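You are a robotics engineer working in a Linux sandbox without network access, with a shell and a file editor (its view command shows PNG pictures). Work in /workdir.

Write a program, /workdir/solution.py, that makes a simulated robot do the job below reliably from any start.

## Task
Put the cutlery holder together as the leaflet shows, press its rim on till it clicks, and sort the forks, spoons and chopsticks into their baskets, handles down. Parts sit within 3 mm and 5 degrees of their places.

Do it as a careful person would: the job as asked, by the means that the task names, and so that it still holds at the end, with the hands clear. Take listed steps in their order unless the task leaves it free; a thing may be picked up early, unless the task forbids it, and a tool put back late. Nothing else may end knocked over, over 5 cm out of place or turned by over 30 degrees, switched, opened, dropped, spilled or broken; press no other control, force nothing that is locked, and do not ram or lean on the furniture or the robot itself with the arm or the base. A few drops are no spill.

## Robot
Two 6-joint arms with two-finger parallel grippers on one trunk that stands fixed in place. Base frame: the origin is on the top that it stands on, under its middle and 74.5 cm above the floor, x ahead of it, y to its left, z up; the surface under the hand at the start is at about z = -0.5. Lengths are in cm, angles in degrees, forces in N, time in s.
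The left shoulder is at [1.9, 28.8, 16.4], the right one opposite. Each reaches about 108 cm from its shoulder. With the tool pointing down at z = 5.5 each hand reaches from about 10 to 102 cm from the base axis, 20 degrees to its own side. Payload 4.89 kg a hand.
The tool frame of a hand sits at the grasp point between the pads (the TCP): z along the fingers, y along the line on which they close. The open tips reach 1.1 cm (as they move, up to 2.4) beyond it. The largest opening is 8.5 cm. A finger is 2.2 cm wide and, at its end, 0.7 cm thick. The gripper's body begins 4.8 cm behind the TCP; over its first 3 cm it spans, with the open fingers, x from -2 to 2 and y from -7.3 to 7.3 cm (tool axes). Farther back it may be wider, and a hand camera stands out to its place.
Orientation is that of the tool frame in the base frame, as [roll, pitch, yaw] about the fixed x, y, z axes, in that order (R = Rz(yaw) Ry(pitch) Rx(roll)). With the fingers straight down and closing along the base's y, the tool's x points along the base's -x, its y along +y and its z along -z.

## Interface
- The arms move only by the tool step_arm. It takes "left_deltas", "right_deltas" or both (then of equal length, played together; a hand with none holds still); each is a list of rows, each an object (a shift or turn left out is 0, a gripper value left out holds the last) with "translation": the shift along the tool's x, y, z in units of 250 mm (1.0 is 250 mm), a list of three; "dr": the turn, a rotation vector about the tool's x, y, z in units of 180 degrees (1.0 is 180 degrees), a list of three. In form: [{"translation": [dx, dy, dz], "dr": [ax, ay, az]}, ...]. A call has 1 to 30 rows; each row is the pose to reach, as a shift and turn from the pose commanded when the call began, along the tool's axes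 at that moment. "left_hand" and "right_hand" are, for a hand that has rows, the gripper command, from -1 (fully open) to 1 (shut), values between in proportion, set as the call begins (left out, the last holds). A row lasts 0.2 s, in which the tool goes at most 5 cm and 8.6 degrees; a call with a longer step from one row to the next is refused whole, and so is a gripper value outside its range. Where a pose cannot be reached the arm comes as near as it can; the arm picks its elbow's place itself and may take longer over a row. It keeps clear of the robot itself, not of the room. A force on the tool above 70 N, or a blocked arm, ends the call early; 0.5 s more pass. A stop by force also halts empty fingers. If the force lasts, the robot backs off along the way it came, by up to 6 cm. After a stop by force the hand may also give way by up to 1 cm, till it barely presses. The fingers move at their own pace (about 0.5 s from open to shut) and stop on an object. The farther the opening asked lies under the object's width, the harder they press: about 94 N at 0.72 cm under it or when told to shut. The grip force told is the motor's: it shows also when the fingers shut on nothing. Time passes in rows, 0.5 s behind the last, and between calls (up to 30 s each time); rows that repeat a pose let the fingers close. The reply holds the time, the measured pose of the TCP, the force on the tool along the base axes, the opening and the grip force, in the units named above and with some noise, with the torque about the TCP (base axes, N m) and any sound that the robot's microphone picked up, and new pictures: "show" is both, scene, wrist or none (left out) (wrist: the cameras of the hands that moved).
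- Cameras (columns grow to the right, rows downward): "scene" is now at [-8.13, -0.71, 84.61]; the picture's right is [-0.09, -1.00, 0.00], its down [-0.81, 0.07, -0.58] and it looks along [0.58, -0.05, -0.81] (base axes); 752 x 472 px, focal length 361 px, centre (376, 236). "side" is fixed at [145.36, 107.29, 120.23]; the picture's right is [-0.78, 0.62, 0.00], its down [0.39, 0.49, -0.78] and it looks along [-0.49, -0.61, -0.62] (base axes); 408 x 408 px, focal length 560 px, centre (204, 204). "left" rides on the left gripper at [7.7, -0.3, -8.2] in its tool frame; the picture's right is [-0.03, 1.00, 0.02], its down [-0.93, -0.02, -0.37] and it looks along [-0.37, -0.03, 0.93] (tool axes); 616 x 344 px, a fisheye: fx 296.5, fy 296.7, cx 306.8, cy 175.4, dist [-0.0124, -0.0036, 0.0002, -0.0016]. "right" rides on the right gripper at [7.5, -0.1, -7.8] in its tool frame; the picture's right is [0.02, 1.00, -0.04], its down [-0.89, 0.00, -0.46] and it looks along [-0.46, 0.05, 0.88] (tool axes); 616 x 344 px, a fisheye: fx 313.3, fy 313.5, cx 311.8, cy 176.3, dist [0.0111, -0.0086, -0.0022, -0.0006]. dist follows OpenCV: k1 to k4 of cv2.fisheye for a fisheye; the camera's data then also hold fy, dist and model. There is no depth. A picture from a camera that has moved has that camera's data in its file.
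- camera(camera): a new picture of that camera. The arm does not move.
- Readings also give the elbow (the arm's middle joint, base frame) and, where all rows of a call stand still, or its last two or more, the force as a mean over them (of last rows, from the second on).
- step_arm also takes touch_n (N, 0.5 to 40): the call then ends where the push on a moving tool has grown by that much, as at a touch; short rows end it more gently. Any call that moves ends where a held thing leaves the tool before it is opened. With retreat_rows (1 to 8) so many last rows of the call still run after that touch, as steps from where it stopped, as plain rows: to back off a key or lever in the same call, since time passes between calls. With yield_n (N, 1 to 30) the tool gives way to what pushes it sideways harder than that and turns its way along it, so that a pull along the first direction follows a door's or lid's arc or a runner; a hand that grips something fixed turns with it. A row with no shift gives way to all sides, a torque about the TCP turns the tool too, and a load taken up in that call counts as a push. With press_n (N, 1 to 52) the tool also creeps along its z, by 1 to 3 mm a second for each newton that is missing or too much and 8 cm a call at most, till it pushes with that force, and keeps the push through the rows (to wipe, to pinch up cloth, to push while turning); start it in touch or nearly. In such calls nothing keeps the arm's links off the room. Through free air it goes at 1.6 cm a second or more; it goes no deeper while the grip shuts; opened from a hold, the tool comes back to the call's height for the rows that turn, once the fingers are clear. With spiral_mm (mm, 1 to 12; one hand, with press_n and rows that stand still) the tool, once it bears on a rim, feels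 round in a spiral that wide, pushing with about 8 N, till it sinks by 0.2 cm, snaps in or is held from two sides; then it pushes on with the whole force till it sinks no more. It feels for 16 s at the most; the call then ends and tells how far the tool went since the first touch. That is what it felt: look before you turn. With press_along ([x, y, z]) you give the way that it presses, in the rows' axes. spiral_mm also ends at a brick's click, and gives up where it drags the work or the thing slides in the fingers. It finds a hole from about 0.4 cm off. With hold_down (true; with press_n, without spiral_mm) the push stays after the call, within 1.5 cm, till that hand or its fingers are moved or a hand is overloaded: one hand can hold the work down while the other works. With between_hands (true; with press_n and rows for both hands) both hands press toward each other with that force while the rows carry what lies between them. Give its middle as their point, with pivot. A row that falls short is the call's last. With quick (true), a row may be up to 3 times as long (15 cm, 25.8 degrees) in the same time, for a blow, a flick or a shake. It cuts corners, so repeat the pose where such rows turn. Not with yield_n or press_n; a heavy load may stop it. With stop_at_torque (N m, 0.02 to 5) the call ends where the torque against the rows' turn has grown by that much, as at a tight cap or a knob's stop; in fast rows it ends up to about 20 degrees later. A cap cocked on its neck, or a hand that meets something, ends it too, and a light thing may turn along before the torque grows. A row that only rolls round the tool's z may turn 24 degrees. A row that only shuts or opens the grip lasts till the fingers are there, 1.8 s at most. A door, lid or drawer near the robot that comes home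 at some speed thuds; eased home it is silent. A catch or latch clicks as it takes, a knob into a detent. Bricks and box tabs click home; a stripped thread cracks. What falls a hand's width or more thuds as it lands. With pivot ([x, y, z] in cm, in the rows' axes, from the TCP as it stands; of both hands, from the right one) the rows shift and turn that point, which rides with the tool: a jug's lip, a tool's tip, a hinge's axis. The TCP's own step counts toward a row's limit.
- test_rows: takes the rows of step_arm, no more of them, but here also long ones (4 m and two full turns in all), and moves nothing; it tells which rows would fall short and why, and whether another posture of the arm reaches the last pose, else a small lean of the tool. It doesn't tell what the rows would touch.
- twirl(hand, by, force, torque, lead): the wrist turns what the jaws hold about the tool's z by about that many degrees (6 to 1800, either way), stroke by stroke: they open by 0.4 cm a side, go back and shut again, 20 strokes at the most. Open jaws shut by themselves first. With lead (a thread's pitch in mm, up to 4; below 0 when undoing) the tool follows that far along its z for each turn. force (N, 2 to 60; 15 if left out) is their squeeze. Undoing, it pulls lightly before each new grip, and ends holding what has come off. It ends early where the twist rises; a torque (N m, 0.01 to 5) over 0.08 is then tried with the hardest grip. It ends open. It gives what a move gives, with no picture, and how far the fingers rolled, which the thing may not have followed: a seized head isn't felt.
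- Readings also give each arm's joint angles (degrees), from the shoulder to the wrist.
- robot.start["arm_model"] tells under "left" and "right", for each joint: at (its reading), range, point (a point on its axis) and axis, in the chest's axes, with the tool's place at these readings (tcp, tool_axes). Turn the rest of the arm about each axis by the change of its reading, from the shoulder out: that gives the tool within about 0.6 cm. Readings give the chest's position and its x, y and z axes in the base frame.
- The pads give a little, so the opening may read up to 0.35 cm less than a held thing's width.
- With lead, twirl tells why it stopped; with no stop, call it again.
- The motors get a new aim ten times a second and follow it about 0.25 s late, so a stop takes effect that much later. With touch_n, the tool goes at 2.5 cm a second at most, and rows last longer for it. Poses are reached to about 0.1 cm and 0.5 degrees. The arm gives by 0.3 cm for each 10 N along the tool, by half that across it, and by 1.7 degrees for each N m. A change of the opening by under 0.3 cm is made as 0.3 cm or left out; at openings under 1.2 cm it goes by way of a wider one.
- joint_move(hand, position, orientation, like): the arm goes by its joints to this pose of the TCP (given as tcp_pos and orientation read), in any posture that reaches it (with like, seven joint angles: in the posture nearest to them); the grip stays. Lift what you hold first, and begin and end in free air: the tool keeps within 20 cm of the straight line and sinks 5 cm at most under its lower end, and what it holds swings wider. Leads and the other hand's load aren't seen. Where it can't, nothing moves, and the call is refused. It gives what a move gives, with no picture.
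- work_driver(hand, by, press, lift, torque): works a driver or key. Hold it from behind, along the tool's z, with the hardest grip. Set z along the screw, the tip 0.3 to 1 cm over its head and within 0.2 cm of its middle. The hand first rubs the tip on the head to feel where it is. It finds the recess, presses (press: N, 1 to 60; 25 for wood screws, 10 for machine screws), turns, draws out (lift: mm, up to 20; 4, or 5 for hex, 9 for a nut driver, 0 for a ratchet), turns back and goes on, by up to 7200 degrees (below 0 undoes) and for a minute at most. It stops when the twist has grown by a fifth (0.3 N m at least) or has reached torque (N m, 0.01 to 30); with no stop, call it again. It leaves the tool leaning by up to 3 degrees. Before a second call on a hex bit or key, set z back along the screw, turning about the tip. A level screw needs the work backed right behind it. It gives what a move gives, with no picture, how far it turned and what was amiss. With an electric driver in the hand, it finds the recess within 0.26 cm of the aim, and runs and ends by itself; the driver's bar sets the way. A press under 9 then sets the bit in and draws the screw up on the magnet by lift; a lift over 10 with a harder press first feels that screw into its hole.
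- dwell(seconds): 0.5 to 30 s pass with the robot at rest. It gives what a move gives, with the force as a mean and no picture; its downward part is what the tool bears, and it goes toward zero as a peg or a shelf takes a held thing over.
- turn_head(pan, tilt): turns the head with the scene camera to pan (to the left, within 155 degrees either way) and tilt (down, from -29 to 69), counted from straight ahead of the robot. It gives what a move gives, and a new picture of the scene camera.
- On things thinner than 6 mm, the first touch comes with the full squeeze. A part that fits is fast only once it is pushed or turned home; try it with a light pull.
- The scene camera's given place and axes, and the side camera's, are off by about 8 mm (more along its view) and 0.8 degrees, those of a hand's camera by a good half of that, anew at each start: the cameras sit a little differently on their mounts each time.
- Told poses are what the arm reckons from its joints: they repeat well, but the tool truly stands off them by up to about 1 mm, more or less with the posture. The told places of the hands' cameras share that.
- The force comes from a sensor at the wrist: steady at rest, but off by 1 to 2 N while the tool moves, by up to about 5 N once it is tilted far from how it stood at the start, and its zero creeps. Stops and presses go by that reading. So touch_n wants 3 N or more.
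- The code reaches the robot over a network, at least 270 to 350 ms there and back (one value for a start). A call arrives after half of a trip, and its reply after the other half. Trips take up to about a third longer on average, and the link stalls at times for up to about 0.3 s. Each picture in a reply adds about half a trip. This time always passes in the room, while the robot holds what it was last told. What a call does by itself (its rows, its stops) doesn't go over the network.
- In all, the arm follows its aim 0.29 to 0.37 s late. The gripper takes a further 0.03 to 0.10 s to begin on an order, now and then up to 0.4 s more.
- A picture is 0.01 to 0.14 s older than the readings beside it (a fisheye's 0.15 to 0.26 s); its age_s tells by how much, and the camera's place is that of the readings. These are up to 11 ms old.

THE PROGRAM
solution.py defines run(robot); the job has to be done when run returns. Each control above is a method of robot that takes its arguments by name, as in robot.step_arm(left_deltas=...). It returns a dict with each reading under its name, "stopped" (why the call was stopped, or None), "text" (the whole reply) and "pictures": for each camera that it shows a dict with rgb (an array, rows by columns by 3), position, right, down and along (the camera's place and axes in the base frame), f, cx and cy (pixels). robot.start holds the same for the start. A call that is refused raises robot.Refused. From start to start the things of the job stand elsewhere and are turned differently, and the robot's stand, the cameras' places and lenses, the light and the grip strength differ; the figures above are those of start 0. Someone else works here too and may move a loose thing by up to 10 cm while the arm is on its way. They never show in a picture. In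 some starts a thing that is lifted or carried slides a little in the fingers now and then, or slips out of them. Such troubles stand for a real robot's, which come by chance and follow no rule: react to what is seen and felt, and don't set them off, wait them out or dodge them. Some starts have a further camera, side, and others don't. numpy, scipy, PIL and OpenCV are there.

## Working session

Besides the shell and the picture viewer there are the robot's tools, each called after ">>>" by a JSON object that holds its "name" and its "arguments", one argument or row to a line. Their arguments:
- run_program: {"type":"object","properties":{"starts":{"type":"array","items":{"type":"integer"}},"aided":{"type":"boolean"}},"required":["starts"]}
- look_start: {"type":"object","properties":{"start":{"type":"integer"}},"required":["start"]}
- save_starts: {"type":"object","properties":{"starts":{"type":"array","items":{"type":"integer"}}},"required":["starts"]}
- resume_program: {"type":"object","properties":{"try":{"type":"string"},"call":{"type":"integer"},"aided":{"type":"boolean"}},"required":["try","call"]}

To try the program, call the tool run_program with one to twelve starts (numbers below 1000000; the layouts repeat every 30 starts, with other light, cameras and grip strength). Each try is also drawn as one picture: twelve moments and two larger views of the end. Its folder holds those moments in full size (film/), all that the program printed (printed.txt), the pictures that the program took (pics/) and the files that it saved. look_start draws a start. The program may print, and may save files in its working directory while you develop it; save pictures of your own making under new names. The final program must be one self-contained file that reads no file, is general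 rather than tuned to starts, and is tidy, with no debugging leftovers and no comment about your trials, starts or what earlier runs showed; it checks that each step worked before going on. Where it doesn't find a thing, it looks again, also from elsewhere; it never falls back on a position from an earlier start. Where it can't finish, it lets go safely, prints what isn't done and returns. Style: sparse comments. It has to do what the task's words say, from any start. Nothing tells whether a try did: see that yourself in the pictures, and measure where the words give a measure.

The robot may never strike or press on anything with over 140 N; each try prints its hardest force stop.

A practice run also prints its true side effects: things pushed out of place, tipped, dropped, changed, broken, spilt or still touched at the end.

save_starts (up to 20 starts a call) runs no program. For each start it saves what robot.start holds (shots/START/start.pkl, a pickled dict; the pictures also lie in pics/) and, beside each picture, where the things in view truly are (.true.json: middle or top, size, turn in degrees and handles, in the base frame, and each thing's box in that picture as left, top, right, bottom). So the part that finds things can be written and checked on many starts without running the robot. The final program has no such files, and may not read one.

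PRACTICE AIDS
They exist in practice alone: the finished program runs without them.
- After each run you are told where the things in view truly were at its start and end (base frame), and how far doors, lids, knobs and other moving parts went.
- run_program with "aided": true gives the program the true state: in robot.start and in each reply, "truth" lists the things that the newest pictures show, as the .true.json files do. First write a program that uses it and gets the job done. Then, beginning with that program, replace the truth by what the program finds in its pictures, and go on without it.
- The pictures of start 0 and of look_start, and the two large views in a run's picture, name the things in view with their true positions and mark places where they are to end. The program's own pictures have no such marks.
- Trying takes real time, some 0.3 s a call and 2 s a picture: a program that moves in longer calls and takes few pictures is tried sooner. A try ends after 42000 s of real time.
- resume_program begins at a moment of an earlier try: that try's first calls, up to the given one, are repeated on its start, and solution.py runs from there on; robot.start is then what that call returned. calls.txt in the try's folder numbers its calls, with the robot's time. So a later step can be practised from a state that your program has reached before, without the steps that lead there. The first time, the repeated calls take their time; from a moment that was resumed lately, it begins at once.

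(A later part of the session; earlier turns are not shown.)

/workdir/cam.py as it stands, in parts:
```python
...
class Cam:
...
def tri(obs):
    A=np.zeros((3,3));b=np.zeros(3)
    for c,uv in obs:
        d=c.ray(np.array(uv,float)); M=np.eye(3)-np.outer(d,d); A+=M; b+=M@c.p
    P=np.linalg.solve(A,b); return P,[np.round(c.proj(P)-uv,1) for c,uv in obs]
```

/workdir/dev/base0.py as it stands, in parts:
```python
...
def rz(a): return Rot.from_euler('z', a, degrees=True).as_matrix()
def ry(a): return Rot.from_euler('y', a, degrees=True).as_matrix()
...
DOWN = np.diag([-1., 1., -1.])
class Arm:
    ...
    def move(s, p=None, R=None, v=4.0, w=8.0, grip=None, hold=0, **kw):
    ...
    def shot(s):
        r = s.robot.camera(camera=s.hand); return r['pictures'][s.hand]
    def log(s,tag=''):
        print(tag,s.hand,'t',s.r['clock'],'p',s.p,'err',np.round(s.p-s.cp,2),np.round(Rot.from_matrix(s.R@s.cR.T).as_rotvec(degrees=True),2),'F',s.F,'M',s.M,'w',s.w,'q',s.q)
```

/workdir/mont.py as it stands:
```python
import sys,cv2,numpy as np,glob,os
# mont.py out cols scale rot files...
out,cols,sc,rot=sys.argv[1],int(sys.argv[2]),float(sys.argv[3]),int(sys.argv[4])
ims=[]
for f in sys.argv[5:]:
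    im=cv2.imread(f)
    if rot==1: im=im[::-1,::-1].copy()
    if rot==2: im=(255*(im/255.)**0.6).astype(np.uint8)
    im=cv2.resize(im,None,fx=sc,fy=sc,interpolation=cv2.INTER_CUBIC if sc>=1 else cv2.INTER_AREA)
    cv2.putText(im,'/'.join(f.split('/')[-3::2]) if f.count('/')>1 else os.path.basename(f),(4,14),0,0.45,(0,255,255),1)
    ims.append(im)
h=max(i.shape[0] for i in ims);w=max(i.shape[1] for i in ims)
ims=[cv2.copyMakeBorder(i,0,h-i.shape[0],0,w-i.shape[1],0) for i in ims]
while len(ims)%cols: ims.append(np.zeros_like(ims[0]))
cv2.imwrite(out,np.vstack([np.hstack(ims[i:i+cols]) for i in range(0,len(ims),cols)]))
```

>>> {"name": "run_program", "arguments": {
  "starts": [19],
  "aided": true
}}

```text
start 19: the program ran to its end; ended at 38 s after 15 calls; force stops 0; side effects: none; picture: runs/007_start19/film.png
truly, at the start (base frame, cm): steel sleeve middle [58.6, 12.4, 4.7], turned 88.0 degrees; green chopstick basket middle [29.1, -16.9, 5.7], turned -94.0 degrees; red chopstick middle [41.6, -20.5, 1.6], turned 85.0 degrees; red chopstick middle [37.1, -20.1, 1.3], turned -107.0 degrees; red chopstick middle [39.7, 42.8, 1.6], turned -84.0 degrees; red chopstick middle [36.2, 42.1, 1.6], turned -89.0 degrees; blue spoon basket middle [30.2, 34.6, 5.7], turned -79.0 degrees; cream spoon middle [51.9, -24.0, 1.1], turned 1.0 degrees; cream spoon middle [53.2, -11.7, 1.1], turned -173.0 degrees; cream spoon middle [53.4, 30.5, 1.1], turned -1.0 degrees; cream spoon middle [52.4, 42.5, 1.1], turned -161.0 degrees; red fork basket middle [24.8, -34.0, 5.3], turned 102.0 degrees; cream fork middle [52.8, -31.2, 1.1], turned 23.0 degrees; cream fork middle [52.4, -19.1, 1.1], turned 5.0 degrees; cream fork middle [53.0, 35.9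, 1.1], turned 15.0 degrees; cream fork middle [49.5, 54.3, 1.1], turned 154.0 degrees
truly, at the end (base frame, cm): steel sleeve middle [58.6, 12.4, 4.7], turned 88.0 degrees; green chopstick basket middle [29.1, -16.9, 5.7], turned -94.0 degrees; red chopstick middle [41.6, -20.5, 1.6], turned 85.0 degrees; red chopstick middle [37.1, -20.1, 1.3], turned -107.0 degrees; red chopstick middle [39.7, 42.8, 1.6], turned -84.0 degrees; red chopstick middle [36.2, 42.1, 1.6], turned -89.0 degrees; blue spoon basket middle [30.2, 34.6, 5.7], turned -79.0 degrees; cream spoon middle [51.9, -24.0, 1.1], turned 1.0 degrees; cream spoon middle [53.2, -11.7, 1.1], turned -173.0 degrees; cream spoon middle [53.4, 30.5, 1.1], turned -1.0 degrees; cream spoon middle [52.4, 42.5, 1.1], turned -161.0 degrees; red fork basket middle [24.8, -34.0, 5.3], turned 102.0 degrees; cream fork middle [52.8, -31.2, 1.1], turned 23.0 degrees; cream fork middle [52.4, -19.1, 1.1], turned 5.0 degrees; cream fork middle [53.0, 35.9, 1.1], turned 15.0 degrees; cream fork middle [49.5, 54.3, 1.1], turned 154.0 degrees
 right t 7.9 p [29.31 -2.01  7.54] err [-0.02 -0.01  0.04] [ 0.13  0.   -0.05] F [ 1.3 -0.2  1.2] M [ 0.06 -0.07 -0.05] w 0.0 q [30.3, 25.9, 0.0, 102.5, 82.6, 67.2, -159.5]
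touch right t 13.7 p [24.25 -2.    4.55] err [0.12 0.   0.05] [ 0.13 -0.1  -0.05] F [ 4.2 -0.9  1.9] M [ 0.08 -0.04 -0.09] w 0.0 q [33.1, 24.8, 0.0, 110.3, 90.4, 65.2, -157.3]
tip [22.41 -1.99  3.  ]
 right t 17.4 p [23.3  -1.98 17.53] err [-0.03  0.02  0.03] [ 0.13 -0.1  -0.05] F [ 1.4 -0.1  0.6] M [ 0.05  0.01 -0.07] w 0.0 q [33.7, 13.3, 0.0, 103.3, 72.1, 64.8, -156.8]
stopped stopped in row 24 (right hand): the force on the tool changed by as much as was asked; the commanded pose now lies on the row's line, as far along as the tool got
touch right t 23.4 p [18.4  -1.97 14.67] err [0. 0. 0.] [0. 0. 0.] F [ 2.  -0.1  1.6] M [ 0.07 -0.05 -0.05] w 0.0 q [36.9, 11.3, 0.0, 111.0, 78.8, 62.5, -154.3]
tip [16.56 -1.96 13.13]
 right t 27.1 p [18.33 -2.01 25.97] err [ 0.   -0.01 -0.03] [ 0.13 -0.1  -0.05] F [ 1.  -0.4  0.4] M [ 0.07  0.   -0.1 ] w 0.0 q [36.9, 4.8, 0.0, 100.4, 61.8, 62.5, -154.2]
stopped stopped in row 24 (right hand): the force on the tool changed by as much as was asked; the commanded pose now lies on the row's line, as far along as the tool got
touch right t 33.0 p [13.44 -1.98 23.16] err [0. 0. 0.] [0. 0. 0.] F [ 2.4 -0.3  0.9] M [ 0.07 -0.06 -0.08] w 0.0 q [40.7, 2.0, 0.0, 108.1, 68.1, 60.0, -151.1]
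tip [11.6  -1.97 21.61]
```

```bash
cd /workdir; cat > dev/e3.py <<'E'
np.set_printoptions(suppress=True,precision=2)
def O(yaw,tilt=0): return rz(yaw)@ry(-tilt)@DOWN
def run(robot):
    L, R = Arm(robot,'left'), Arm(robot,'right')
    R.move([34,-2,30],O(175,0),grip=0)
    for p in ([25,-2,5],):
        p=np.array(p,float); o=O(180,50); n=np.array([.866,0,.5])
        R.move(p+n*3,o,hold=1); R.log()
        R.move(p-n*3,v=0.25,touch_n=14); R.log('touch'); print('tip',R.p+R.R[:,2]*2.4)
        R.move(p+n*7)
    R.move([36,6,36],O(150,40)); R.shot()
    R.move([40,-10,36],O(120,50)); R.shot()
    for x in range(30,60,2):
        r=L.move([x,26.6,32],v=0.25,touch_n=5); L.log()
        if r['stopped']: break
    R.shot()
    robot.camera(camera='scene')
    L.move([30,26.6,32])
E
cat dev/base0.py dev/e3.py > solution.py
```

```text
(no output)
```

>>> {"name": "run_program", "arguments": {
  "starts": [19],
  "aided": true
}}

```text
start 19: the program ran to its end; ended at 62 s after 26 calls; force stops 0; side effects: none; picture: runs/008_start19/film.png
truly, at the start (base frame, cm): steel sleeve middle [58.6, 12.4, 4.7], turned 88.0 degrees; green chopstick basket middle [29.1, -16.9, 5.7], turned -94.0 degrees; red chopstick middle [41.6, -20.5, 1.6], turned 85.0 degrees; red chopstick middle [37.1, -20.1, 1.3], turned -107.0 degrees; red chopstick middle [39.7, 42.8, 1.6], turned -84.0 degrees; red chopstick middle [36.2, 42.1, 1.6], turned -89.0 degrees; blue spoon basket middle [30.2, 34.6, 5.7], turned -79.0 degrees; cream spoon middle [51.9, -24.0, 1.1], turned 1.0 degrees; cream spoon middle [53.2, -11.7, 1.1], turned -173.0 degrees; cream spoon middle [53.4, 30.5, 1.1], turned -1.0 degrees; cream spoon middle [52.4, 42.5, 1.1], turned -161.0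 degrees; red fork basket middle [24.8, -34.0, 5.3], turned 102.0 degrees; cream fork middle [52.8, -31.2, 1.1], turned 23.0 degrees; cream fork middle [52.4, -19.1, 1.1], turned 5.0 degrees; cream fork middle [53.0, 35.9, 1.1], turned 15.0 degrees; cream fork middle [49.5, 54.3, 1.1], turned 154.0 degrees
truly, at the end (base frame, cm): steel sleeve middle [58.6, 12.4, 4.7], turned 88.0 degrees; green chopstick basket middle [29.1, -16.9, 5.7], turned -94.0 degrees; red chopstick middle [41.6, -20.5, 1.6], turned 85.0 degrees; red chopstick middle [37.1, -20.1, 1.3], turned -107.0 degrees; red chopstick middle [39.7, 42.8, 1.6], turned -84.0 degrees; red chopstick middle [36.2, 42.1, 1.6], turned -89.0 degrees; blue spoon basket middle [30.2, 34.6, 5.7], turned -79.0 degrees; cream spoon middle [51.9, -24.0, 1.1], turned 1.0 degrees; cream spoon middle [53.2, -11.7, 1.1], turned -173.0 degrees; cream spoon middle [53.4, 30.5, 1.1], turned -1.0 degrees; cream spoon middle [52.4, 42.5, 1.1], turned -161.0 degrees; red fork basket middle [24.8, -34.0, 5.3], turned 102.0 degrees; cream fork middle [52.8, -31.2, 1.1], turned 23.0 degrees; cream fork middle [52.4, -19.1, 1.1], turned 5.0 degrees; cream fork middle [53.0, 35.9, 1.1], turned 15.0 degrees; cream fork middle [49.5, 54.3, 1.1], turned 154.0 degrees
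5 -0.09] w 0.0 q [33.2, 24.9, 0.0, 110.1, 90.2, 65.3, -157.0]
tip [22.41 -1.96  3.01]
 left t 22.4 p [29.99 26.55 32.06] err [-0.01 -0.05  0.06] [0. 0. 0.] F [-0.8  0.1  0. ] M [-0.02 -0.12 -0.02] w 8.52 q [4.9, -33.8, 0.0, 117.1, 83.2, 90.1, 4.9]
 left t 24.9 p [32.   26.59 32.06] err [ 0.   -0.01  0.06] [0. 0. 0.] F [-0.6  0.  -0.3] M [-0.01 -0.09 -0.02] w 8.52 q [4.5, -31.0, 0.0, 116.0, 84.9, 90.1, 4.4]
 left t 27.6 p [33.96 26.61 32.01] err [-0.04  0.01  0.01] [0. 0. 0.] F [-0.5 -0.3 -0.3] M [ 0.04 -0.05 -0.01] w 8.52 q [4.1, -28.2, 0.0, 114.7, 86.4, 90.1, 4.0]
 left t 30.2 p [35.98 26.58 32.  ] err [-0.02 -0.02  0.  ] [0. 0. 0.] F [-0.5 -0.3 -0.4] M [ 0.04 -0.06  0.  ] w 8.52 q [3.9, -25.3, 0.0, 113.2, 87.8, 90.1, 3.8]
 left t 32.8 p [38.05 26.59 32.04] err [ 0.05 -0.01  0.04] [0. 0. 0.] F [-0.7 -0.2 -0.2] M [ 0.01 -0.09 -0.01] w 8.52 q [3.6, -22.4, 0.0, 111.6, 89.1, 90.1, 3.6]
 left t 35.4 p [40.03 26.57 32.  ] err [ 0.03 -0.03  0.  ] [0. 0. 0.] F [-0.8 -0.2 -0.3] M [ 0.02 -0.12  0.  ] w 8.52 q [3.4, -19.6, 0.0, 109.9, 90.2, 90.1, 3.4]
 left t 38.0 p [42.05 26.61 32.03] err [0.05 0.01 0.03] [0. 0. 0.] F [-0.7  0.1 -0.4] M [-0.02 -0.1  -0.02] w 8.52 q [3.2, -16.9, 0.0, 108.1, 91.1, 90.1, 3.1]
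 left t 40.6 p [43.98 26.61 32.  ] err [-0.02  0.01  0.  ] [0. 0. 0.] F [-0.7 -0.1  0. ] M [ 0.02 -0.09 -0.01] w 8.52 q [3.1, -14.1, 0.0, 106.2, 91.9, 90.1, 3.0]
 left t 43.2 p [45.95 26.59 32.02] err [-0.05 -0.01  0.02] [0. 0. 0.] F [-0.8  0.   0. ] M [-0.01 -0.12 -0.02] w 8.52 q [2.9, -11.4, 0.0, 104.1, 92.6, 90.1, 2.9]
 left t 45.8 p [47.98 26.56 31.95] err [-0.02 -0.04 -0.05] [0. 0. 0.] F [-0.8  0.1  0. ] M [-0.03 -0.12 -0.01] w 8.52 q [2.8, -8.7, 0.0, 101.9, 93.2, 90.1, 2.8]
 left t 48.4 p [50.01 26.59 31.97] err [ 0.01 -0.01 -0.03] [0. 0. 0.] F [-0.6  0.1  0. ] M [-0.03 -0.09 -0.01] w 8.52 q [2.7, -5.9, 0.0, 99.6, 93.5, 90.1, 2.6]
 left t 51.0 p [51.99 26.58 31.96] err [-0.01 -0.02 -0.04] [0. 0. 0.] F [-0.6 -0.1 -0.4] M [ 0.01 -0.08 -0.01] w 8.52 q [2.6, -3.3, 0.0, 97.2, 93.8, 90.1, 2.5]
 left t 53.6 p [54.01 26.55 31.99] err [ 0.01 -0.05 -0.01] [0. 0. 0.] F [-0.7  0.2  0.2] M [-0.04 -0.09 -0.01] w 8.52 q [2.5, -0.6, 0.0, 94.5, 93.8, 90.1, 2.5]
 left t 56.2 p [55.99 26.6  31.98] err [-0.01  0.   -0.02] [0. 0. 0.] F [-0.8  0.4  0. ] M [-0.07 -0.12  0.  ] w 8.52 q [2.4, 2.0, 0.0, 91.9, 93.8, 90.1, 2.3]
 left t 58.8 p [57.98 26.52 32.02] err [-0.02 -0.08  0.02] [0. 0. 0.] F [-0.5  0.  -0.8] M [-0.01 -0.08 -0.01] w 8.52 q [2.4, 4.7, 0.0, 89.0, 93.6, 90.1, 2.3]
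```

```bash
cd /workdir; head -4 runs/008_start19/printed.txt | cut -c1-200; python3 mont.py v/a.png 2 1.2 2 $(ls runs/008_start19/pics/*.png | grep -v 000_)
```

```text
 right t 7.9 p [27.58 -1.99  6.52] err [-0.02  0.01  0.02] [-0.13 -0.1  -0.05] F [ 1.4 -0.2  1.1] M [ 0.07 -0.06 -0.05] w 0.0 q [31.3, 25.5, 0.0, 105.1, 85.1, 66.7, -158.5]
stopped stopped in row 20 (right hand): the force on the tool changed by as much as was asked; the commanded pose now lies on the row's line, as far along as the tool got
touch right t 12.7 p [24.25 -1.96  4.56] err [0. 0. 0.] [0. 0. 0.] F [ 2.7 -0.3  1.5] M [ 0.08 -0.05 -0.09] w 0.0 q [33.2, 24.9, 0.0, 110.1, 90.2, 65.3, -157.0]
tip [22.41 -1.96  3.01]
```

View /workdir/v/a.png

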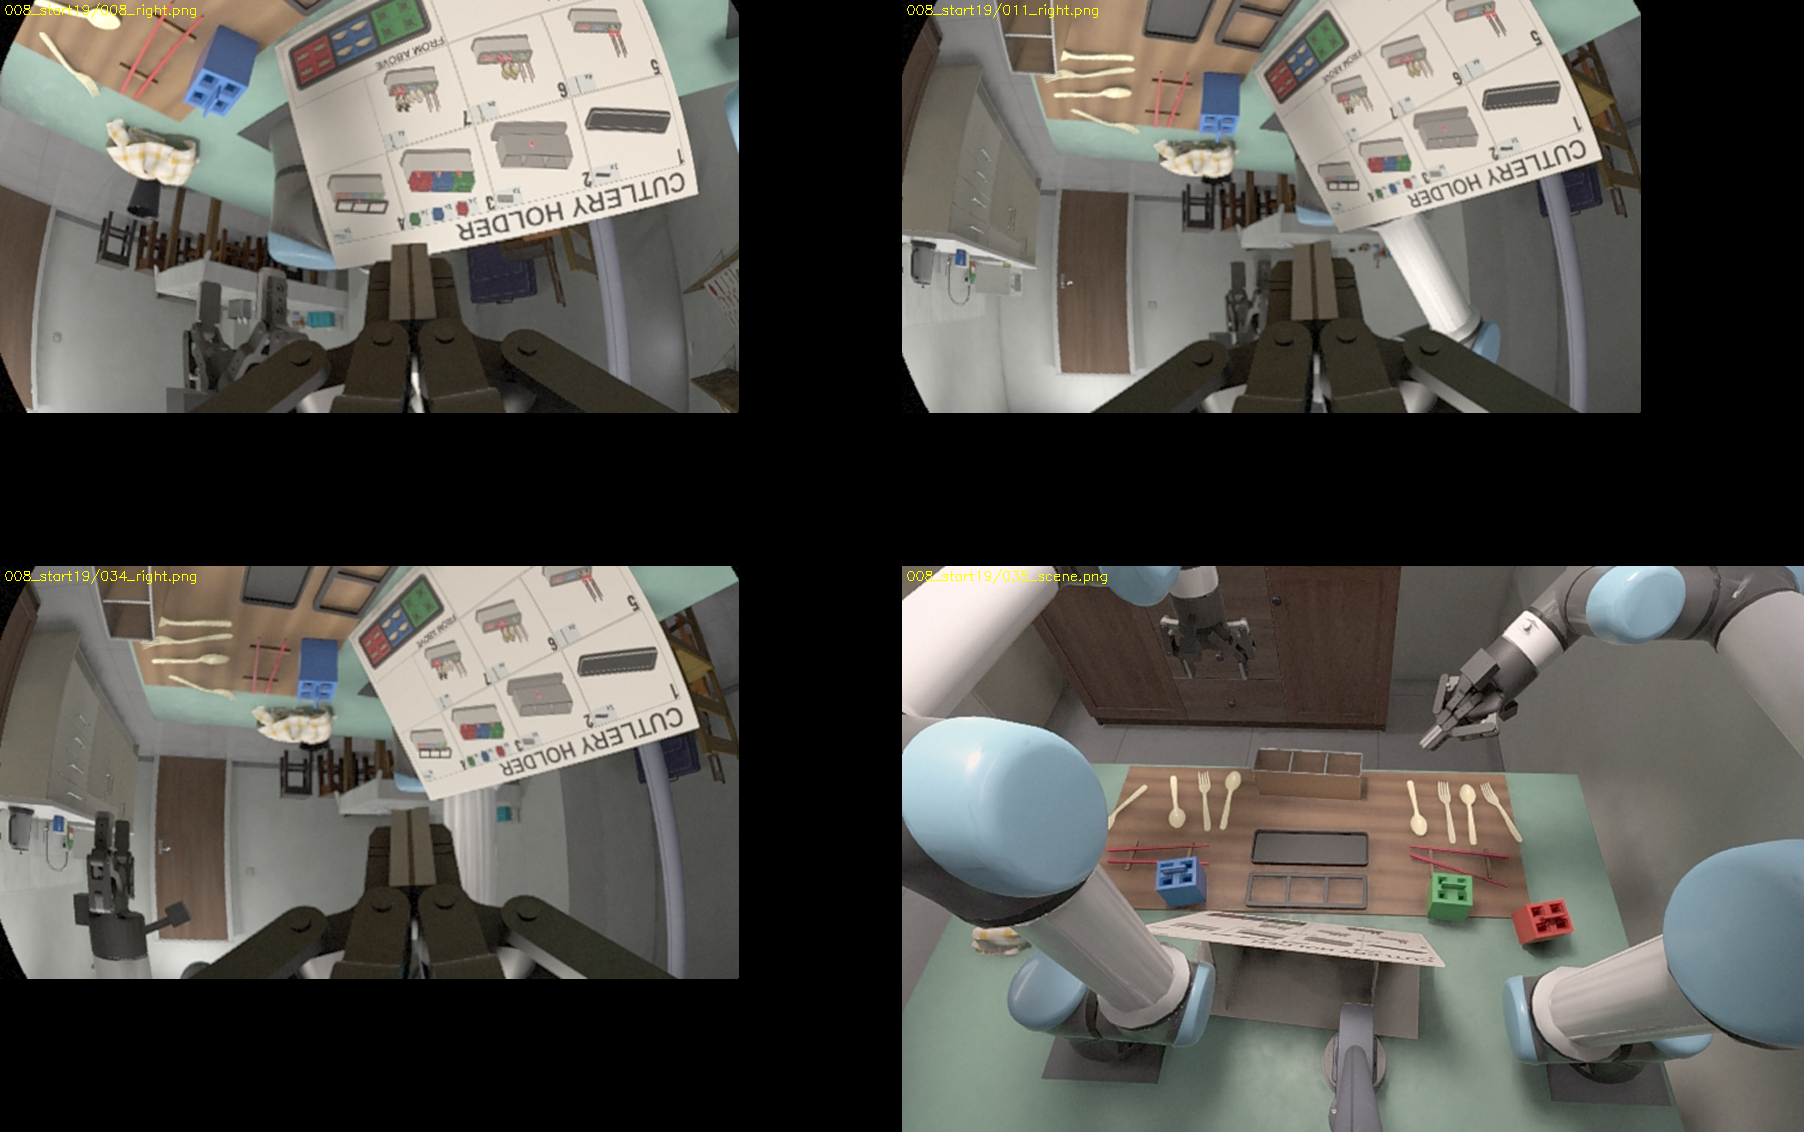

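```bash
cd /workdir; cat > dev/e3.py <<'E'
np.set_printoptions(suppress=True,precision=2)
def O(yaw,tilt=0): return rz(yaw)@ry(-tilt)@DOWN
def run(robot):
    L, R = Arm(robot,'left'), Arm(robot,'right')
    R.move([30,-5,40],O(120,50))
    L.move([53,26.6,32])
    for z in range(29,4,-3):
        r=L.move([55,26.6,z],v=0.25,touch_n=5); print(L.p,L.q[:2],L.F,r['left_elbow'])
        if r['stopped']: print(r['text']); break
    R.shot()
    robot.camera(camera='scene')
    L.move([36,26.6,25])
    for y in range(30,60,3):
        r=L.move([36,y,25],v=0.25,touch_n=5); print(L.p,L.q[:2],L.F)
        if r['stopped']: break
    R.shot()
    robot.camera(camera='scene')
    L.move([30,26.6,32])
E
cat dev/base0.py dev/e3.py > solution.py
```

```text
(no output)
```

>>> {"name": "run_program", "arguments": {
  "starts": [19],
  "aided": true
}}

```text
start 19: the program ran to its end; ended at 75 s after 26 calls; force stops 0; side effects: none; picture: runs/009_start19/film.png
truly, at the start (base frame, cm): steel sleeve middle [58.6, 12.4, 4.7], turned 88.0 degrees; green chopstick basket middle [29.1, -16.9, 5.7], turned -94.0 degrees; red chopstick middle [41.6, -20.5, 1.6], turned 85.0 degrees; red chopstick middle [37.1, -20.1, 1.3], turned -107.0 degrees; red chopstick middle [39.7, 42.8, 1.6], turned -84.0 degrees; red chopstick middle [36.2, 42.1, 1.6], turned -89.0 degrees; blue spoon basket middle [30.2, 34.6, 5.7], turned -79.0 degrees; cream spoon middle [51.9, -24.0, 1.1], turned 1.0 degrees; cream spoon middle [53.2, -11.7, 1.1], turned -173.0 degrees; cream spoon middle [53.4, 30.5, 1.1], turned -1.0 degrees; cream spoon middle [52.4, 42.5, 1.1], turned -161.0 degrees; red fork basket middle [24.8, -34.0, 5.3], turned 102.0 degrees; cream fork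 middle [52.8, -31.2, 1.1], turned 23.0 degrees; cream fork middle [52.4, -19.1, 1.1], turned 5.0 degrees; cream fork middle [53.0, 35.9, 1.1], turned 15.0 degrees; cream fork middle [49.5, 54.3, 1.1], turned 154.0 degrees
truly, at the end (base frame, cm): steel sleeve middle [58.6, 12.4, 4.7], turned 88.0 degrees; green chopstick basket middle [30.1, -20.8, 5.7], turned -60.0 degrees; red chopstick middle [41.6, -20.5, 1.6], turned 85.0 degrees; red chopstick middle [37.1, -20.1, 1.3], turned -107.0 degrees; red chopstick middle [39.7, 42.8, 1.6], turned -84.0 degrees; red chopstick middle [36.2, 42.1, 1.6], turned -89.0 degrees; blue spoon basket middle [30.2, 34.6, 5.7], turned -79.0 degrees; cream spoon middle [51.9, -24.0, 1.1], turned 1.0 degrees; cream spoon middle [53.2, -11.7, 1.1], turned -173.0 degrees; cream spoon middle [53.4, 30.5, 1.1], turned -1.0 degrees; cream spoon middle [52.4, 42.5, 1.1], turned -161.0 degrees; red fork basket middle [24.8, -34.0, 5.3], turned 102.0 degrees; cream fork middle [52.8, -31.2, 1.1], turned 23.0 degrees; cream fork middle [52.4, -19.1, 1.1], turned 5.0 degrees; cream fork middle [53.0, 35.9, 1.1], turned 15.0 degrees; cream fork middle [49.5, 54.3, 1.1], turned 154.0 degrees
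[55.   26.63 29.  ] [2.3, 1.1] [-0.6  0.   0. ] [6.79, 41.32, 58.89]
[54.98 26.6  26.04] [2.4, 1.9] [-0.4  0.1  0. ] [7.29, 41.21, 58.89]
[55.   26.61 23.02] [2.4, 2.9] [-0.3  0.2  0.2] [8.2, 41.18, 58.8]
[54.97 26.59 20.02] [2.4, 4.4] [-0.3 -0.2  0.6] [9.19, 41.19, 58.78]
[55.04 26.58 17.06] [2.4, 6.1] [-0.5 -0.2  0. ] [10.49, 41.1, 58.7]
[55.02 26.57 14.01] [2.4, 8.2] [-0.1 -0.1  0.2] [11.99, 40.98, 58.49]
[55.03 26.56 11.03] [2.4, 10.7] [-0.4 -0.4  0.2] [13.8, 40.99, 58.19]
stopped stopped in row 7 (left hand): the force on the tool changed by as much as was asked; the commanded pose now lies on the row's line, as far along as the tool got
[55.07 26.54  9.96] [2.4, 11.7] [-0.5  0.   0.9] [14.57, 40.9, 57.99]
clock: 33.1
left_tcp_pos: [55.07, 26.54, 9.96]
left_orientation: [-180.0, -0.1, 179.9]
left_contact_force: [-0.5, 0.0, 0.9]
left_moment: [-0.02, -0.05, 0.01]
left_width: 8.52
left_grip_force: 0.4
left_joint angles: [2.4, 11.7, 0.0, 115.8, 127.4, 90.0, 2.3]
left_elbow: [14.57, 40.9, 57.99]
right_tcp_pos: [30.01, -5.04, 40.03]
right_orientation: [-179.9, 49.9, -60.1]
right_contact_force: [0.1, -1.0, 0.4]
right_moment: [0.09, -0.06, -0.13]
right_width: 8.52
right_grip_force: 0.0
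right_joint angles: [12.2, -16.0, 0.0, 103.4, 67.7, 43.2, -116.3]
right_elbow: [-5.61, -43.79, 57.29]
left joints allow a turn about the tool's z of: [170.0, -170.0]
chest position: [0.01, 0.01, 16.38]
chest axes: [[1.0, 0.0, 0.0], [0.0, 1.0, 0.0], [0.0, 0.0, 1.0]]
head pan, tilt: [1.6, 58.5]
stopped in row 7 (left hand): the force on the tool changed by as much as was asked; the commanded pose now lies on the row's line, as far along as the tool got
[35.92 30.   24.98] [-2.6, -27.4] [-0.1 -0.4 -0.1]
[35.92 33.01 25.  ] [-8.6, -29.1] [ 0.  -0.4 -0.1]
[35.94 36.03 24.96] [-14.7, -30.4] [-0.6 -0.3 -0.2]
[35.94 38.98 24.99] [-20.6, -31.2] [-0.4 -0.5 -0.2]
[35.96 42.01 24.96] [-26.5, -31.5] [-0.8 -0.4 -0.1]
[35.92 45.   25.05] [-32.1, -31.3] [-0.5 -0.5 -0.1]
[35.9  48.03 24.98] [-37.4, -30.5] [-0.3 -0.9 -0.2]
[35.87 50.99 24.98] [-42.1, -29.2] [-0.5 -0.4 -0.1]
[35.9  53.99 25.06] [-46.3, -27.3] [-0.6 -0.7  0.3]
[35.92 57.04 25.  ] [-50.2, -25.1] [-0.7 -0.6 -0.2]
```

```bash
cd /workdir; python3 mont.py v/a.png 2 1.0 2 $(ls runs/009_start19/pics/*.png | grep -v 000_); python3 -c "
from cam import *
P='runs/008_start19/pics/'
a=Cam(P+'008_right.png');b=Cam(P+'011_right.png')
f=lambda x,y,i,j:np.array([(x-902*i)/1.2,(y-566*j)/1.2])
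print(tri([(a,f(337,267,0,0)),(b,f(1338,232,1,0))]))
print(tri([(a,f(698,193,0,0)),(b,f(1602,159,1,0))]))
print(tri([(a,f(275,46,0,0)),(b,f(1252,67,1,0))]))
"
```

```text
(array([11.13804812, 30.836061  , 25.8930398 ]), [array([0.2, 0.8]), array([-0.2, -0.6])])
(array([  8.2727912 , -11.36661176,  26.11855705]), [array([0.1, 0.5]), array([-0.1, -0.5])])
(array([25.10961948, 31.42385778, -2.17321088]), [array([-0.9, -1. ]), array([1. , 0.5])])
```

View /workdir/v/a.png

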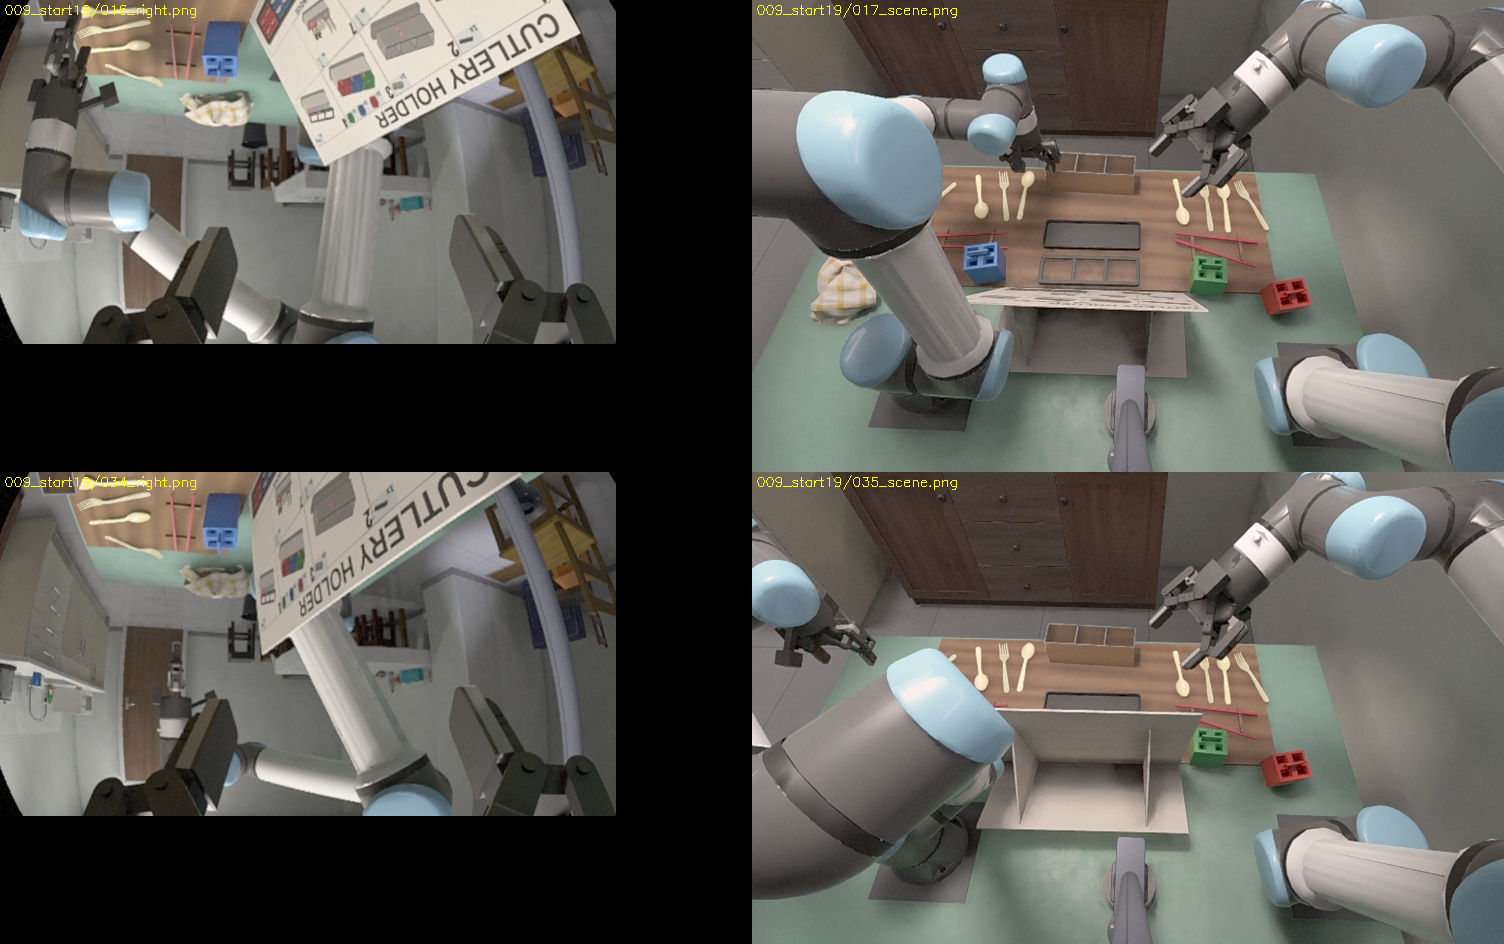

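```bash
cd /workdir; mkdir -p src
cat > src/10_geom.py <<'E'
"""Assembles the cutlery holder as its leaflet shows and sorts the cutlery into it.

Lengths are in cm, angles in degrees, forces in N. Poses are 4x4 matrices.
"""
import cv2
import numpy as np
from scipy.optimize import least_squares, minimize
from scipy.spatial.transform import Rotation


# ---------------------------------------------------------------- geometry

def shift(x=0.0, y=0.0, z=0.0):
    T = np.eye(4)
    T[:3, 3] = x, y, z
    return T


def turn(x=0.0, y=0.0, z=0.0):
    T = np.eye(4)
    T[:3, :3] = cv2.Rodrigues(np.radians([x, y, z], dtype=float))[0]
    return T


def twist(v):
    T = turn(*v[3:])
    T[:3, 3] = v[:3]
    return T


def flat(x, y, z, yaw):
    return twist([x, y, z, 0, 0, yaw])


def inv(T):
    U = np.eye(4)
    U[:3, :3] = T[:3, :3].T
    U[:3, 3] = -T[:3, 3] @ T[:3, :3]
    return U


def apply(T, P):
    return np.asarray(P, float) @ T[:3, :3].T + T[:3, 3]


def unit(v):
    v = np.asarray(v, float)
    return v / (np.linalg.norm(v, axis=-1, keepdims=True) + 1e-12)


def rotvec(T):
    return Rotation.from_matrix(T[:3, :3]).as_rotvec(degrees=True)


def yaw_of(T):
    return np.degrees(np.arctan2(T[1, 0], T[0, 0]))


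def tilt_of(T):
    return np.degrees(np.arccos(np.clip(T[2, 2], -1, 1)))


def gap(A, B):
    """Distance and angle between two poses."""
    D = inv(A) @ B
    return np.linalg.norm(D[:3, 3]), np.linalg.norm(rotvec(D))


class Box:
    def __init__(self, low, high, pose=np.eye(4)):
        self.low, self.high, self.pose = np.array(low, float), np.array(high, float), pose

    def at(self, T):
        return Box(self.low, self.high, T @ self.pose)

    def corners(self):
        ends = np.array([self.low, self.high]).T
        return apply(self.pose, np.stack(np.meshgrid(*ends), -1).reshape(-1, 3))

    def distance(self, P):
        Q = apply(inv(self.pose), P)
        d = np.maximum(self.low - Q, Q - self.high)
        return np.linalg.norm(np.maximum(d, 0), axis=-1) + np.minimum(d.max(-1), 0)

    def hides(self, eye, P):
        U = inv(self.pose)
        eye = apply(U, eye)
        d = apply(U, P) - eye + 1e-9
        a, b = (self.low - eye) / d, (self.high - eye) / d
        enter, leave = np.minimum(a, b).max(-1), np.maximum(a, b).min(-1)
        return (enter < leave) & (leave > 0) & (enter < 0.99)
E
cat > src/20_vision.py <<'E'


# ---------------------------------------------------------------- pictures

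class View:
    """A picture with its camera; `mount` corrects the camera's told pose."""

    def __init__(self, picture, mount=np.eye(4), blinds=()):
        self.rgb = np.asarray(picture["rgb"], np.float32)
        axes = np.array([picture["right"], picture["down"], picture["along"]], float).T
        self.told = shift(*picture["position"])
        self.told[:3, :3] = Rotation.from_matrix(axes).as_matrix()
        self.pose = self.told @ mount
        self.focal = np.array([picture["f"], picture.get("fy", picture["f"])])
        self.centre = np.array([picture["cx"], picture["cy"]])
        self.dist = picture["dist"] if picture.get("model") == "fisheye" else None
        self.blinds = list(blinds)

    @property
    def eye(self):
        return self.pose[:3, 3]

    def project(self, P):
        q = (P - self.eye) @ self.pose[:3, :3]
        if self.dist is None:
            scale = 1 / np.maximum(q[..., 2], 1e-3)
        else:
            r = np.hypot(q[..., 0], q[..., 1]) + 1e-9
            t = np.minimum(np.arctan2(r, q[..., 2]), 1.4)
            scale = t * np.polyval([*self.dist[::-1], 1], t * t) / r
        return q[..., :2] * scale[..., None] * self.focal + self.centre

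    def sees(self, P, blinds=()):
        uv = self.project(P)
        size = np.array(self.rgb.shape[1::-1])
        ok = ((uv > 3) & (uv < size - 4)).all(-1)
        if self.dist is not None:
            ok &= np.linalg.norm((uv - self.centre) / self.focal, axis=-1) < 0.98
        for box in [*self.blinds, *blinds]:
            ok &= ~box.hides(self.eye, P)
        return ok

    def sample(self, uv, image=None):
        grid = uv.reshape(len(uv), -1, 2).astype(np.float32)
        image = self.rgb if image is None else image
        out = cv2.remap(image, grid, None, cv2.INTER_CUBIC, borderMode=cv2.BORDER_REPLICATE)
        return out.reshape(uv.shape[:-1] + image.shape[2:])


# An edge model is an array of short pieces: two ends, then the normals of the two faces that meet there.

def edge(a, b, n1, n2, step=1.2):
    a, b = np.array(a, float), np.array(b, float)
    cuts = np.linspace(a, b, max(1, round(np.linalg.norm(b - a) / step)) + 1)
    return [[p, q, n1, n2] for p, q in zip(cuts, cuts[1:])]


def frame_edges(hx, hy, z, up=1, out=1, at=(0, 0), trim=0.15, step=1.2):
    """A level rectangle; out is -1 round a hole."""
    x, y = at
    pieces = []
    for s in (-1, 1):
        pieces += edge((x + s * hx, y - hy + trim, z), (x + s * hx, y + hy - trim, z), (0, 0, up), (s * out, 0, 0), step)
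        pieces += edge((x - hx + trim, y + s * hy, z), (x + hx - trim, y + s * hy, z), (0, 0, up), (0, s * out, 0), step)
    return pieces


def post_edges(hx, hy, low, high, step=1.5):
    return [piece for sx in (-1, 1) for sy in (-1, 1)
            for piece in edge((sx * hx, sy * hy, low), (sx * hx, sy * hy, high), (sx, 0, 0), (0, sy, 0), step)]


# Each cue rates colour profiles (pieces, steps of half a pixel from inside to outside, rgb).

def slope(profiles):
    padded = np.pad(profiles, [(0, 0), (2, 2)] + [(0, 0)] * (profiles.ndim - 2), "edge")
    return padded[:, 4:] + padded[:, 3:-1] - padded[:, 1:-3] - padded[:, :-4]


def black_on_wood(profiles):
    return slope(profiles @ [1.0, 0.0, -0.85])


def any_step(profiles):
    return np.linalg.norm(slope(profiles), axis=-1) * 10 / np.sqrt(profiles.sum(-1).clip(0) + 40)


def pale_on_dark(profiles):
    return -slope(profiles @ [0.2, 0.4, 0.4])


def bright_line(profiles):
    f = np.pad(profiles @ [-0.3, 0.5, 0.8], [(0, 0), (7, 7)], "edge")
    middle = (f[:, 5:-9] + f[:, 7:-7] + f[:, 9:-5]) / 3
    return 2 * middle - 1.5 * np.maximum(f[:, :-14], f[:, 14:]) - 0.5 * np.minimum(f[:, :-14], f[:, 14:])


class Shape:
    """What a thing looks like (edges, cue) and the room it takes (boxes)."""

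    def __init__(self, edges, cue, boxes, outline=False, hiding=()):
        self.edges, self.cue, self.boxes = np.array(edges, float), cue, boxes
        self.outline, self.hiding = outline, hiding

    def visible(self, view, T):
        """Ends of the pieces in sight, and for each a direction away from the thing."""
        a, b, n1, n2 = self.edges.transpose(1, 0, 2)
        sight = unit(apply(inv(T), view.eye) - (a + b) / 2)
        f1, f2 = (sight * n1).sum(-1), (sight * n2).sum(-1)
        ok = f1 * f2 < 0 if self.outline else np.maximum(f1, f2) > 0.12
        return a[ok], b[ok], (n1 + n2)[ok]

    def match(self, view, T, reach):
        """Seeks each piece within `reach` pixels: model points, normals, pixels, strengths."""
        a, b, away = self.visible(view, T)
        hiding = [box.at(T) for box in self.hiding]
        ok = view.sees(apply(T, a), hiding) & view.sees(apply(T, b), hiding)
        if not ok.any():
            return np.zeros((0, 3)), np.zeros((0, 2)), np.zeros((0, 2)), np.zeros(0)
        a, b, away = a[ok], b[ok], away[ok]
        points = a[:, None] + (b - a)[:, None] * np.linspace(0.07, 0.93, 7)[:, None]
        uv = view.project(apply(T, points))
        normal = unit((uv[:, -1] - uv[:, 0])[:, ::-1] * [1, -1])
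        outside = view.project(apply(T, points[:, 3] + 0.05 * away)) - uv[:, 3]
        normal *= np.where((normal * outside).sum(-1) < 0, -1, 1)[:, None]
        steps = np.arange(-reach - 4, reach + 4.1, 0.5)
        profiles = view.sample(uv[:, :, None] + normal[:, None, None] * steps[:, None]).mean(1)
        score = self.cue(profiles)
        peak = np.zeros(score.shape, bool)
        peak[:, 8:-8] = (score[:, 8:-8] >= score[:, 7:-9]) & (score[:, 8:-8] > score[:, 9:-7])
        best = (peak * score * np.exp(-(steps / reach) ** 2)).argmax(1).clip(1, len(steps) - 2)
        rows = np.arange(len(best))
        left, top, right = (score[rows, best + k] for k in (-1, 0, 1))
        offset = steps[best] + (0.25 * (left - right) / np.minimum(left - 2 * top + right, -1e-6)).clip(-0.3, 0.3)
        return points[:, 3], normal, uv[:, 3] + normal * offset[:, None], (top * peak[rows, best]).clip(0)


def misses(view, T, found):
    points, normal, uv, _ = found
    return ((view.project(apply(T, points)) - uv) * normal).sum(-1)


def weights(found):
    strength = found[3]
    return np.sqrt((strength / (np.median(strength) + 3)).clip(0, 1)) if len(strength) else strength


def agreement(shape, views, T):
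    """Share of the edges in sight that the pictures show just there."""
    hits = [np.zeros(3)]
    for view in views:
        found = shape.match(view, T, 4)
        hits.append(np.exp(-(misses(view, T, found) / 1.3) ** 2) * (found[3] / 12).clip(0, 1))
    return np.concatenate(hits).mean()


LEVEL = (5, 5, 0, 0, 0, 20)
FREE = (5, 5, 5, 20, 20, 20)


def refine(shape, views, T, slack=LEVEL, reaches=(10, 6, 3, 2)):
    """Fits the pose to the edges; `slack` is how far each of its six freedoms may stray."""
    slack = np.array(slack, float)
    basis = np.diag(slack)[slack > 0]
    x = np.zeros(len(basis))
    for reach in reaches:
        found = [shape.match(view, T @ twist(x @ basis), reach) for view in views]
        trust = [weights(f) for f in found]

        def residuals(x):
            U = T @ twist(x @ basis)
            return np.concatenate([misses(v, U, f) for v, f in zip(views, found)])

        trust = np.concatenate(trust) ** 2
        for _ in range(3):
            r = residuals(x)
            J = np.array([residuals(x + d) - r for d in 1e-4 * np.eye(len(x))]).T / 1e-4
            step = np.zeros(len(x))
            for _ in range(4):
                w = trust / (1 + ((r + J @ step) / (0.3 * reach)) ** 2)
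                step = -np.linalg.solve(J.T @ (J * w[:, None]) + np.eye(len(x)), J.T @ (w * r) + x)
            x = x + step
    T = T @ twist(x @ basis)
    return T, agreement(shape, views, T)
E
cat > dbg.py <<'E'
import glob,pickle,json,time,os,sys
for f in sorted(glob.glob('/workdir/src/*.py')): exec(compile(open(f).read(),f,'exec'))
np.set_printoptions(suppress=True,precision=2,linewidth=170)
def loadpic(f):
    d=json.load(open(f[:-4]+'.json')); d['rgb']=cv2.imread(f)[:,:,::-1].copy(); return d
def draw(view,items,sc=2,reach=3,gamma=0.7,crop=None):
    im=cv2.resize((255*(view.rgb.clip(0,255)/255)**gamma).astype(np.uint8)[:,:,::-1],None,fx=sc,fy=sc,interpolation=cv2.INTER_CUBIC)
    P=lambda uv:tuple(np.round(((uv+.5)*sc-.5)*16).astype(int)); al=[]
    for shape,T in items:
        f=shape.match(view,T,reach)
        for p,uv,s in zip(view.project(apply(T,f[0])),f[2],f[3]):
            cv2.circle(im,P(p),20,(0,255,255),-1,cv2.LINE_AA,4); al.append(p)
            if s>0: cv2.line(im,P(p),P(uv),(255,0,255),1,cv2.LINE_AA,4)
    if crop:
        c=(np.min(al,0)+np.max(al,0))/2*sc if al else np.array(im.shape[1::-1])/2
        im=cv2.getRectSubPix(im,crop,tuple(map(float,np.round(c)-.5)))
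    return im
def sheet(ims,cols,out='/workdir/v/a.png'):
    ims=list(ims)
    h=max(i.shape[0] for i in ims);w=max(i.shape[1] for i in ims)
    ims=[cv2.copyMakeBorder(np.ascontiguousarray(i),0,h-i.shape[0],0,w-i.shape[1],0) for i in ims]
    while len(ims)%cols: ims.append(np.zeros_like(ims[0]))
    cv2.imwrite(out,np.vstack([np.hstack(ims[i:i+cols]) for i in range(0,len(ims),cols)]))
def ps(T): return '%s %s'%(T[:3,3].round(2),rotvec(T).round(1))
def label(im,t): im=np.ascontiguousarray(im); cv2.putText(im,str(t),(3,13),0,0.45,(0,255,255),1); return im
E
cat > t2.py <<'E'
from dbg import *
S=pickle.load(open('runs/005_start0/e2.pkl','rb'))
def tray(hx=4.0,hy=12.3,bx=0): return Shape(frame_edges(hx,hy,1.6,trim=1)+frame_edges(hx+bx,hy+bx,0,-1,trim=1+bx),black_on_wood,[],True)
def rim(hx=3.8,hy=12.1,wx=2.85,wy=3.45,pitch=7.72,low=.8):
    e=frame_edges(hx,hy,1.3,trim=1)
    for k in (-1,0,1): e+=frame_edges(wx,wy,1.3,1,-1,(0,k*pitch),trim=.5)+frame_edges(wx,wy,low,-1,-1,(0,k*pitch),trim=.5)
    return Shape(e,black_on_wood,[],True)
def sleeve(hx=3.3,hy=11.6,d=3.86,dz=0):
    e=frame_edges(hx,hy,8.4,trim=.5)
    for k in (-1,1): e+=edge((-2.8,k*d,8.4+dz),(2.8,k*d,8.4+dz),(0,0,1),(0,1,0))
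    return Shape(e,bright_line,[])
def tool(s):
    p,R,w=s['L' if s['hand']=='left' else 'R']; T=shift(*p); T[:3,:3]=R; return T
def blinds(s): return [Box((-1.3,4.0,-8),(1.3,6.5,1.5),tool(s)),Box((-1.3,-6.5,-8),(1.3,-4,1.5),tool(s))]
M={}
for hand in ('left','right'):
    V=[View(s['pic'],blinds=blinds(s)) for s in S if s['tag']=='cal' and s['hand']==hand]
    T0=[flat(50.2,-1.4,.3,5),flat(40.2,-2.2,.3,5),flat(66.1,-1.9,.3,-2)]
    dims0=np.array([4,12.3,0,3.8,12.1,2.85,3.45,7.72,.8,3.3,11.6,3.86,0])
    mk=lambda d:[tray(*d[:3]),rim(*d[3:9]),sleeve(*d[9:])]
    x=np.zeros(6+9+len(dims0))
    for reach in (12,8,4,3,2,2):
        sh=mk(dims0+x[15:]); dsh=[mk(dims0+x[15:]+1e-5*e) for e in np.eye(len(dims0))]; x0=x.copy()
        def setx(x):
            for v in V: v.pose=v.told@twist(x[:6])
            return [T@flat(x[6+3*i],x[7+3*i],0,x[8+3*i]) for i,T in enumerate(T0)]
        Ts=setx(x); F=[]
        for v in V:
            for i in range(3):
                f=sh[i].match(v,Ts[i],reach)
                if len(f[0]):
                    mid=sh[i].edges[:,:2].mean(1); idx=np.linalg.norm(f[0][:,None]-mid,axis=-1).argmin(1)
                    F.append((v,i,f,np.array([(d[i].edges[:,:2].mean(1)-mid)[idx]/1e-5 for d in dsh])))
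        def res(x):
            Ts=setx(x)
            return np.concatenate([misses(v,Ts[i],(f[0]+np.tensordot(x[15:]-x0[15:],D,1),)+f[1:])*weights(f) for v,i,f,D in F]+[x[15:]*(100 if reach>4 else 1)])
        x=least_squares(res,x,loss='cauchy',f_scale=reach*.3).x
    r=res(x); Ts=setx(x); M[hand]=twist(x[:6])
    print(hand,x[:6],[ps(T) for T in Ts],np.median(abs(r)),len(r)); print(dims0+x[15:])
    print([[round(agreement(sh[i],[v],Ts[i]),2) for v in V] for i in range(3)])
    if hand=='left': sheet([draw(v,list(zip(sh,Ts)),1.5) for v in V[:6]],2)
pickle.dump(M,open('mount0.pkl','wb'))
E
python3 t2.py | sed 's/np.float64//g'
```

```text
Traceback (most recent call last):
  File "/workdir/t2.py", line 33, in <module>
    F.append((v,i,f,np.array([(d[i].edges[:,:2].mean(1)-mid)[idx]/1e-5 for d in dsh])))
                               ~~~~~~~~~~~~~~~~~~~~~~~~^~~~
ValueError: operands could not be broadcast together with shapes (156,3) (154,3) 
```

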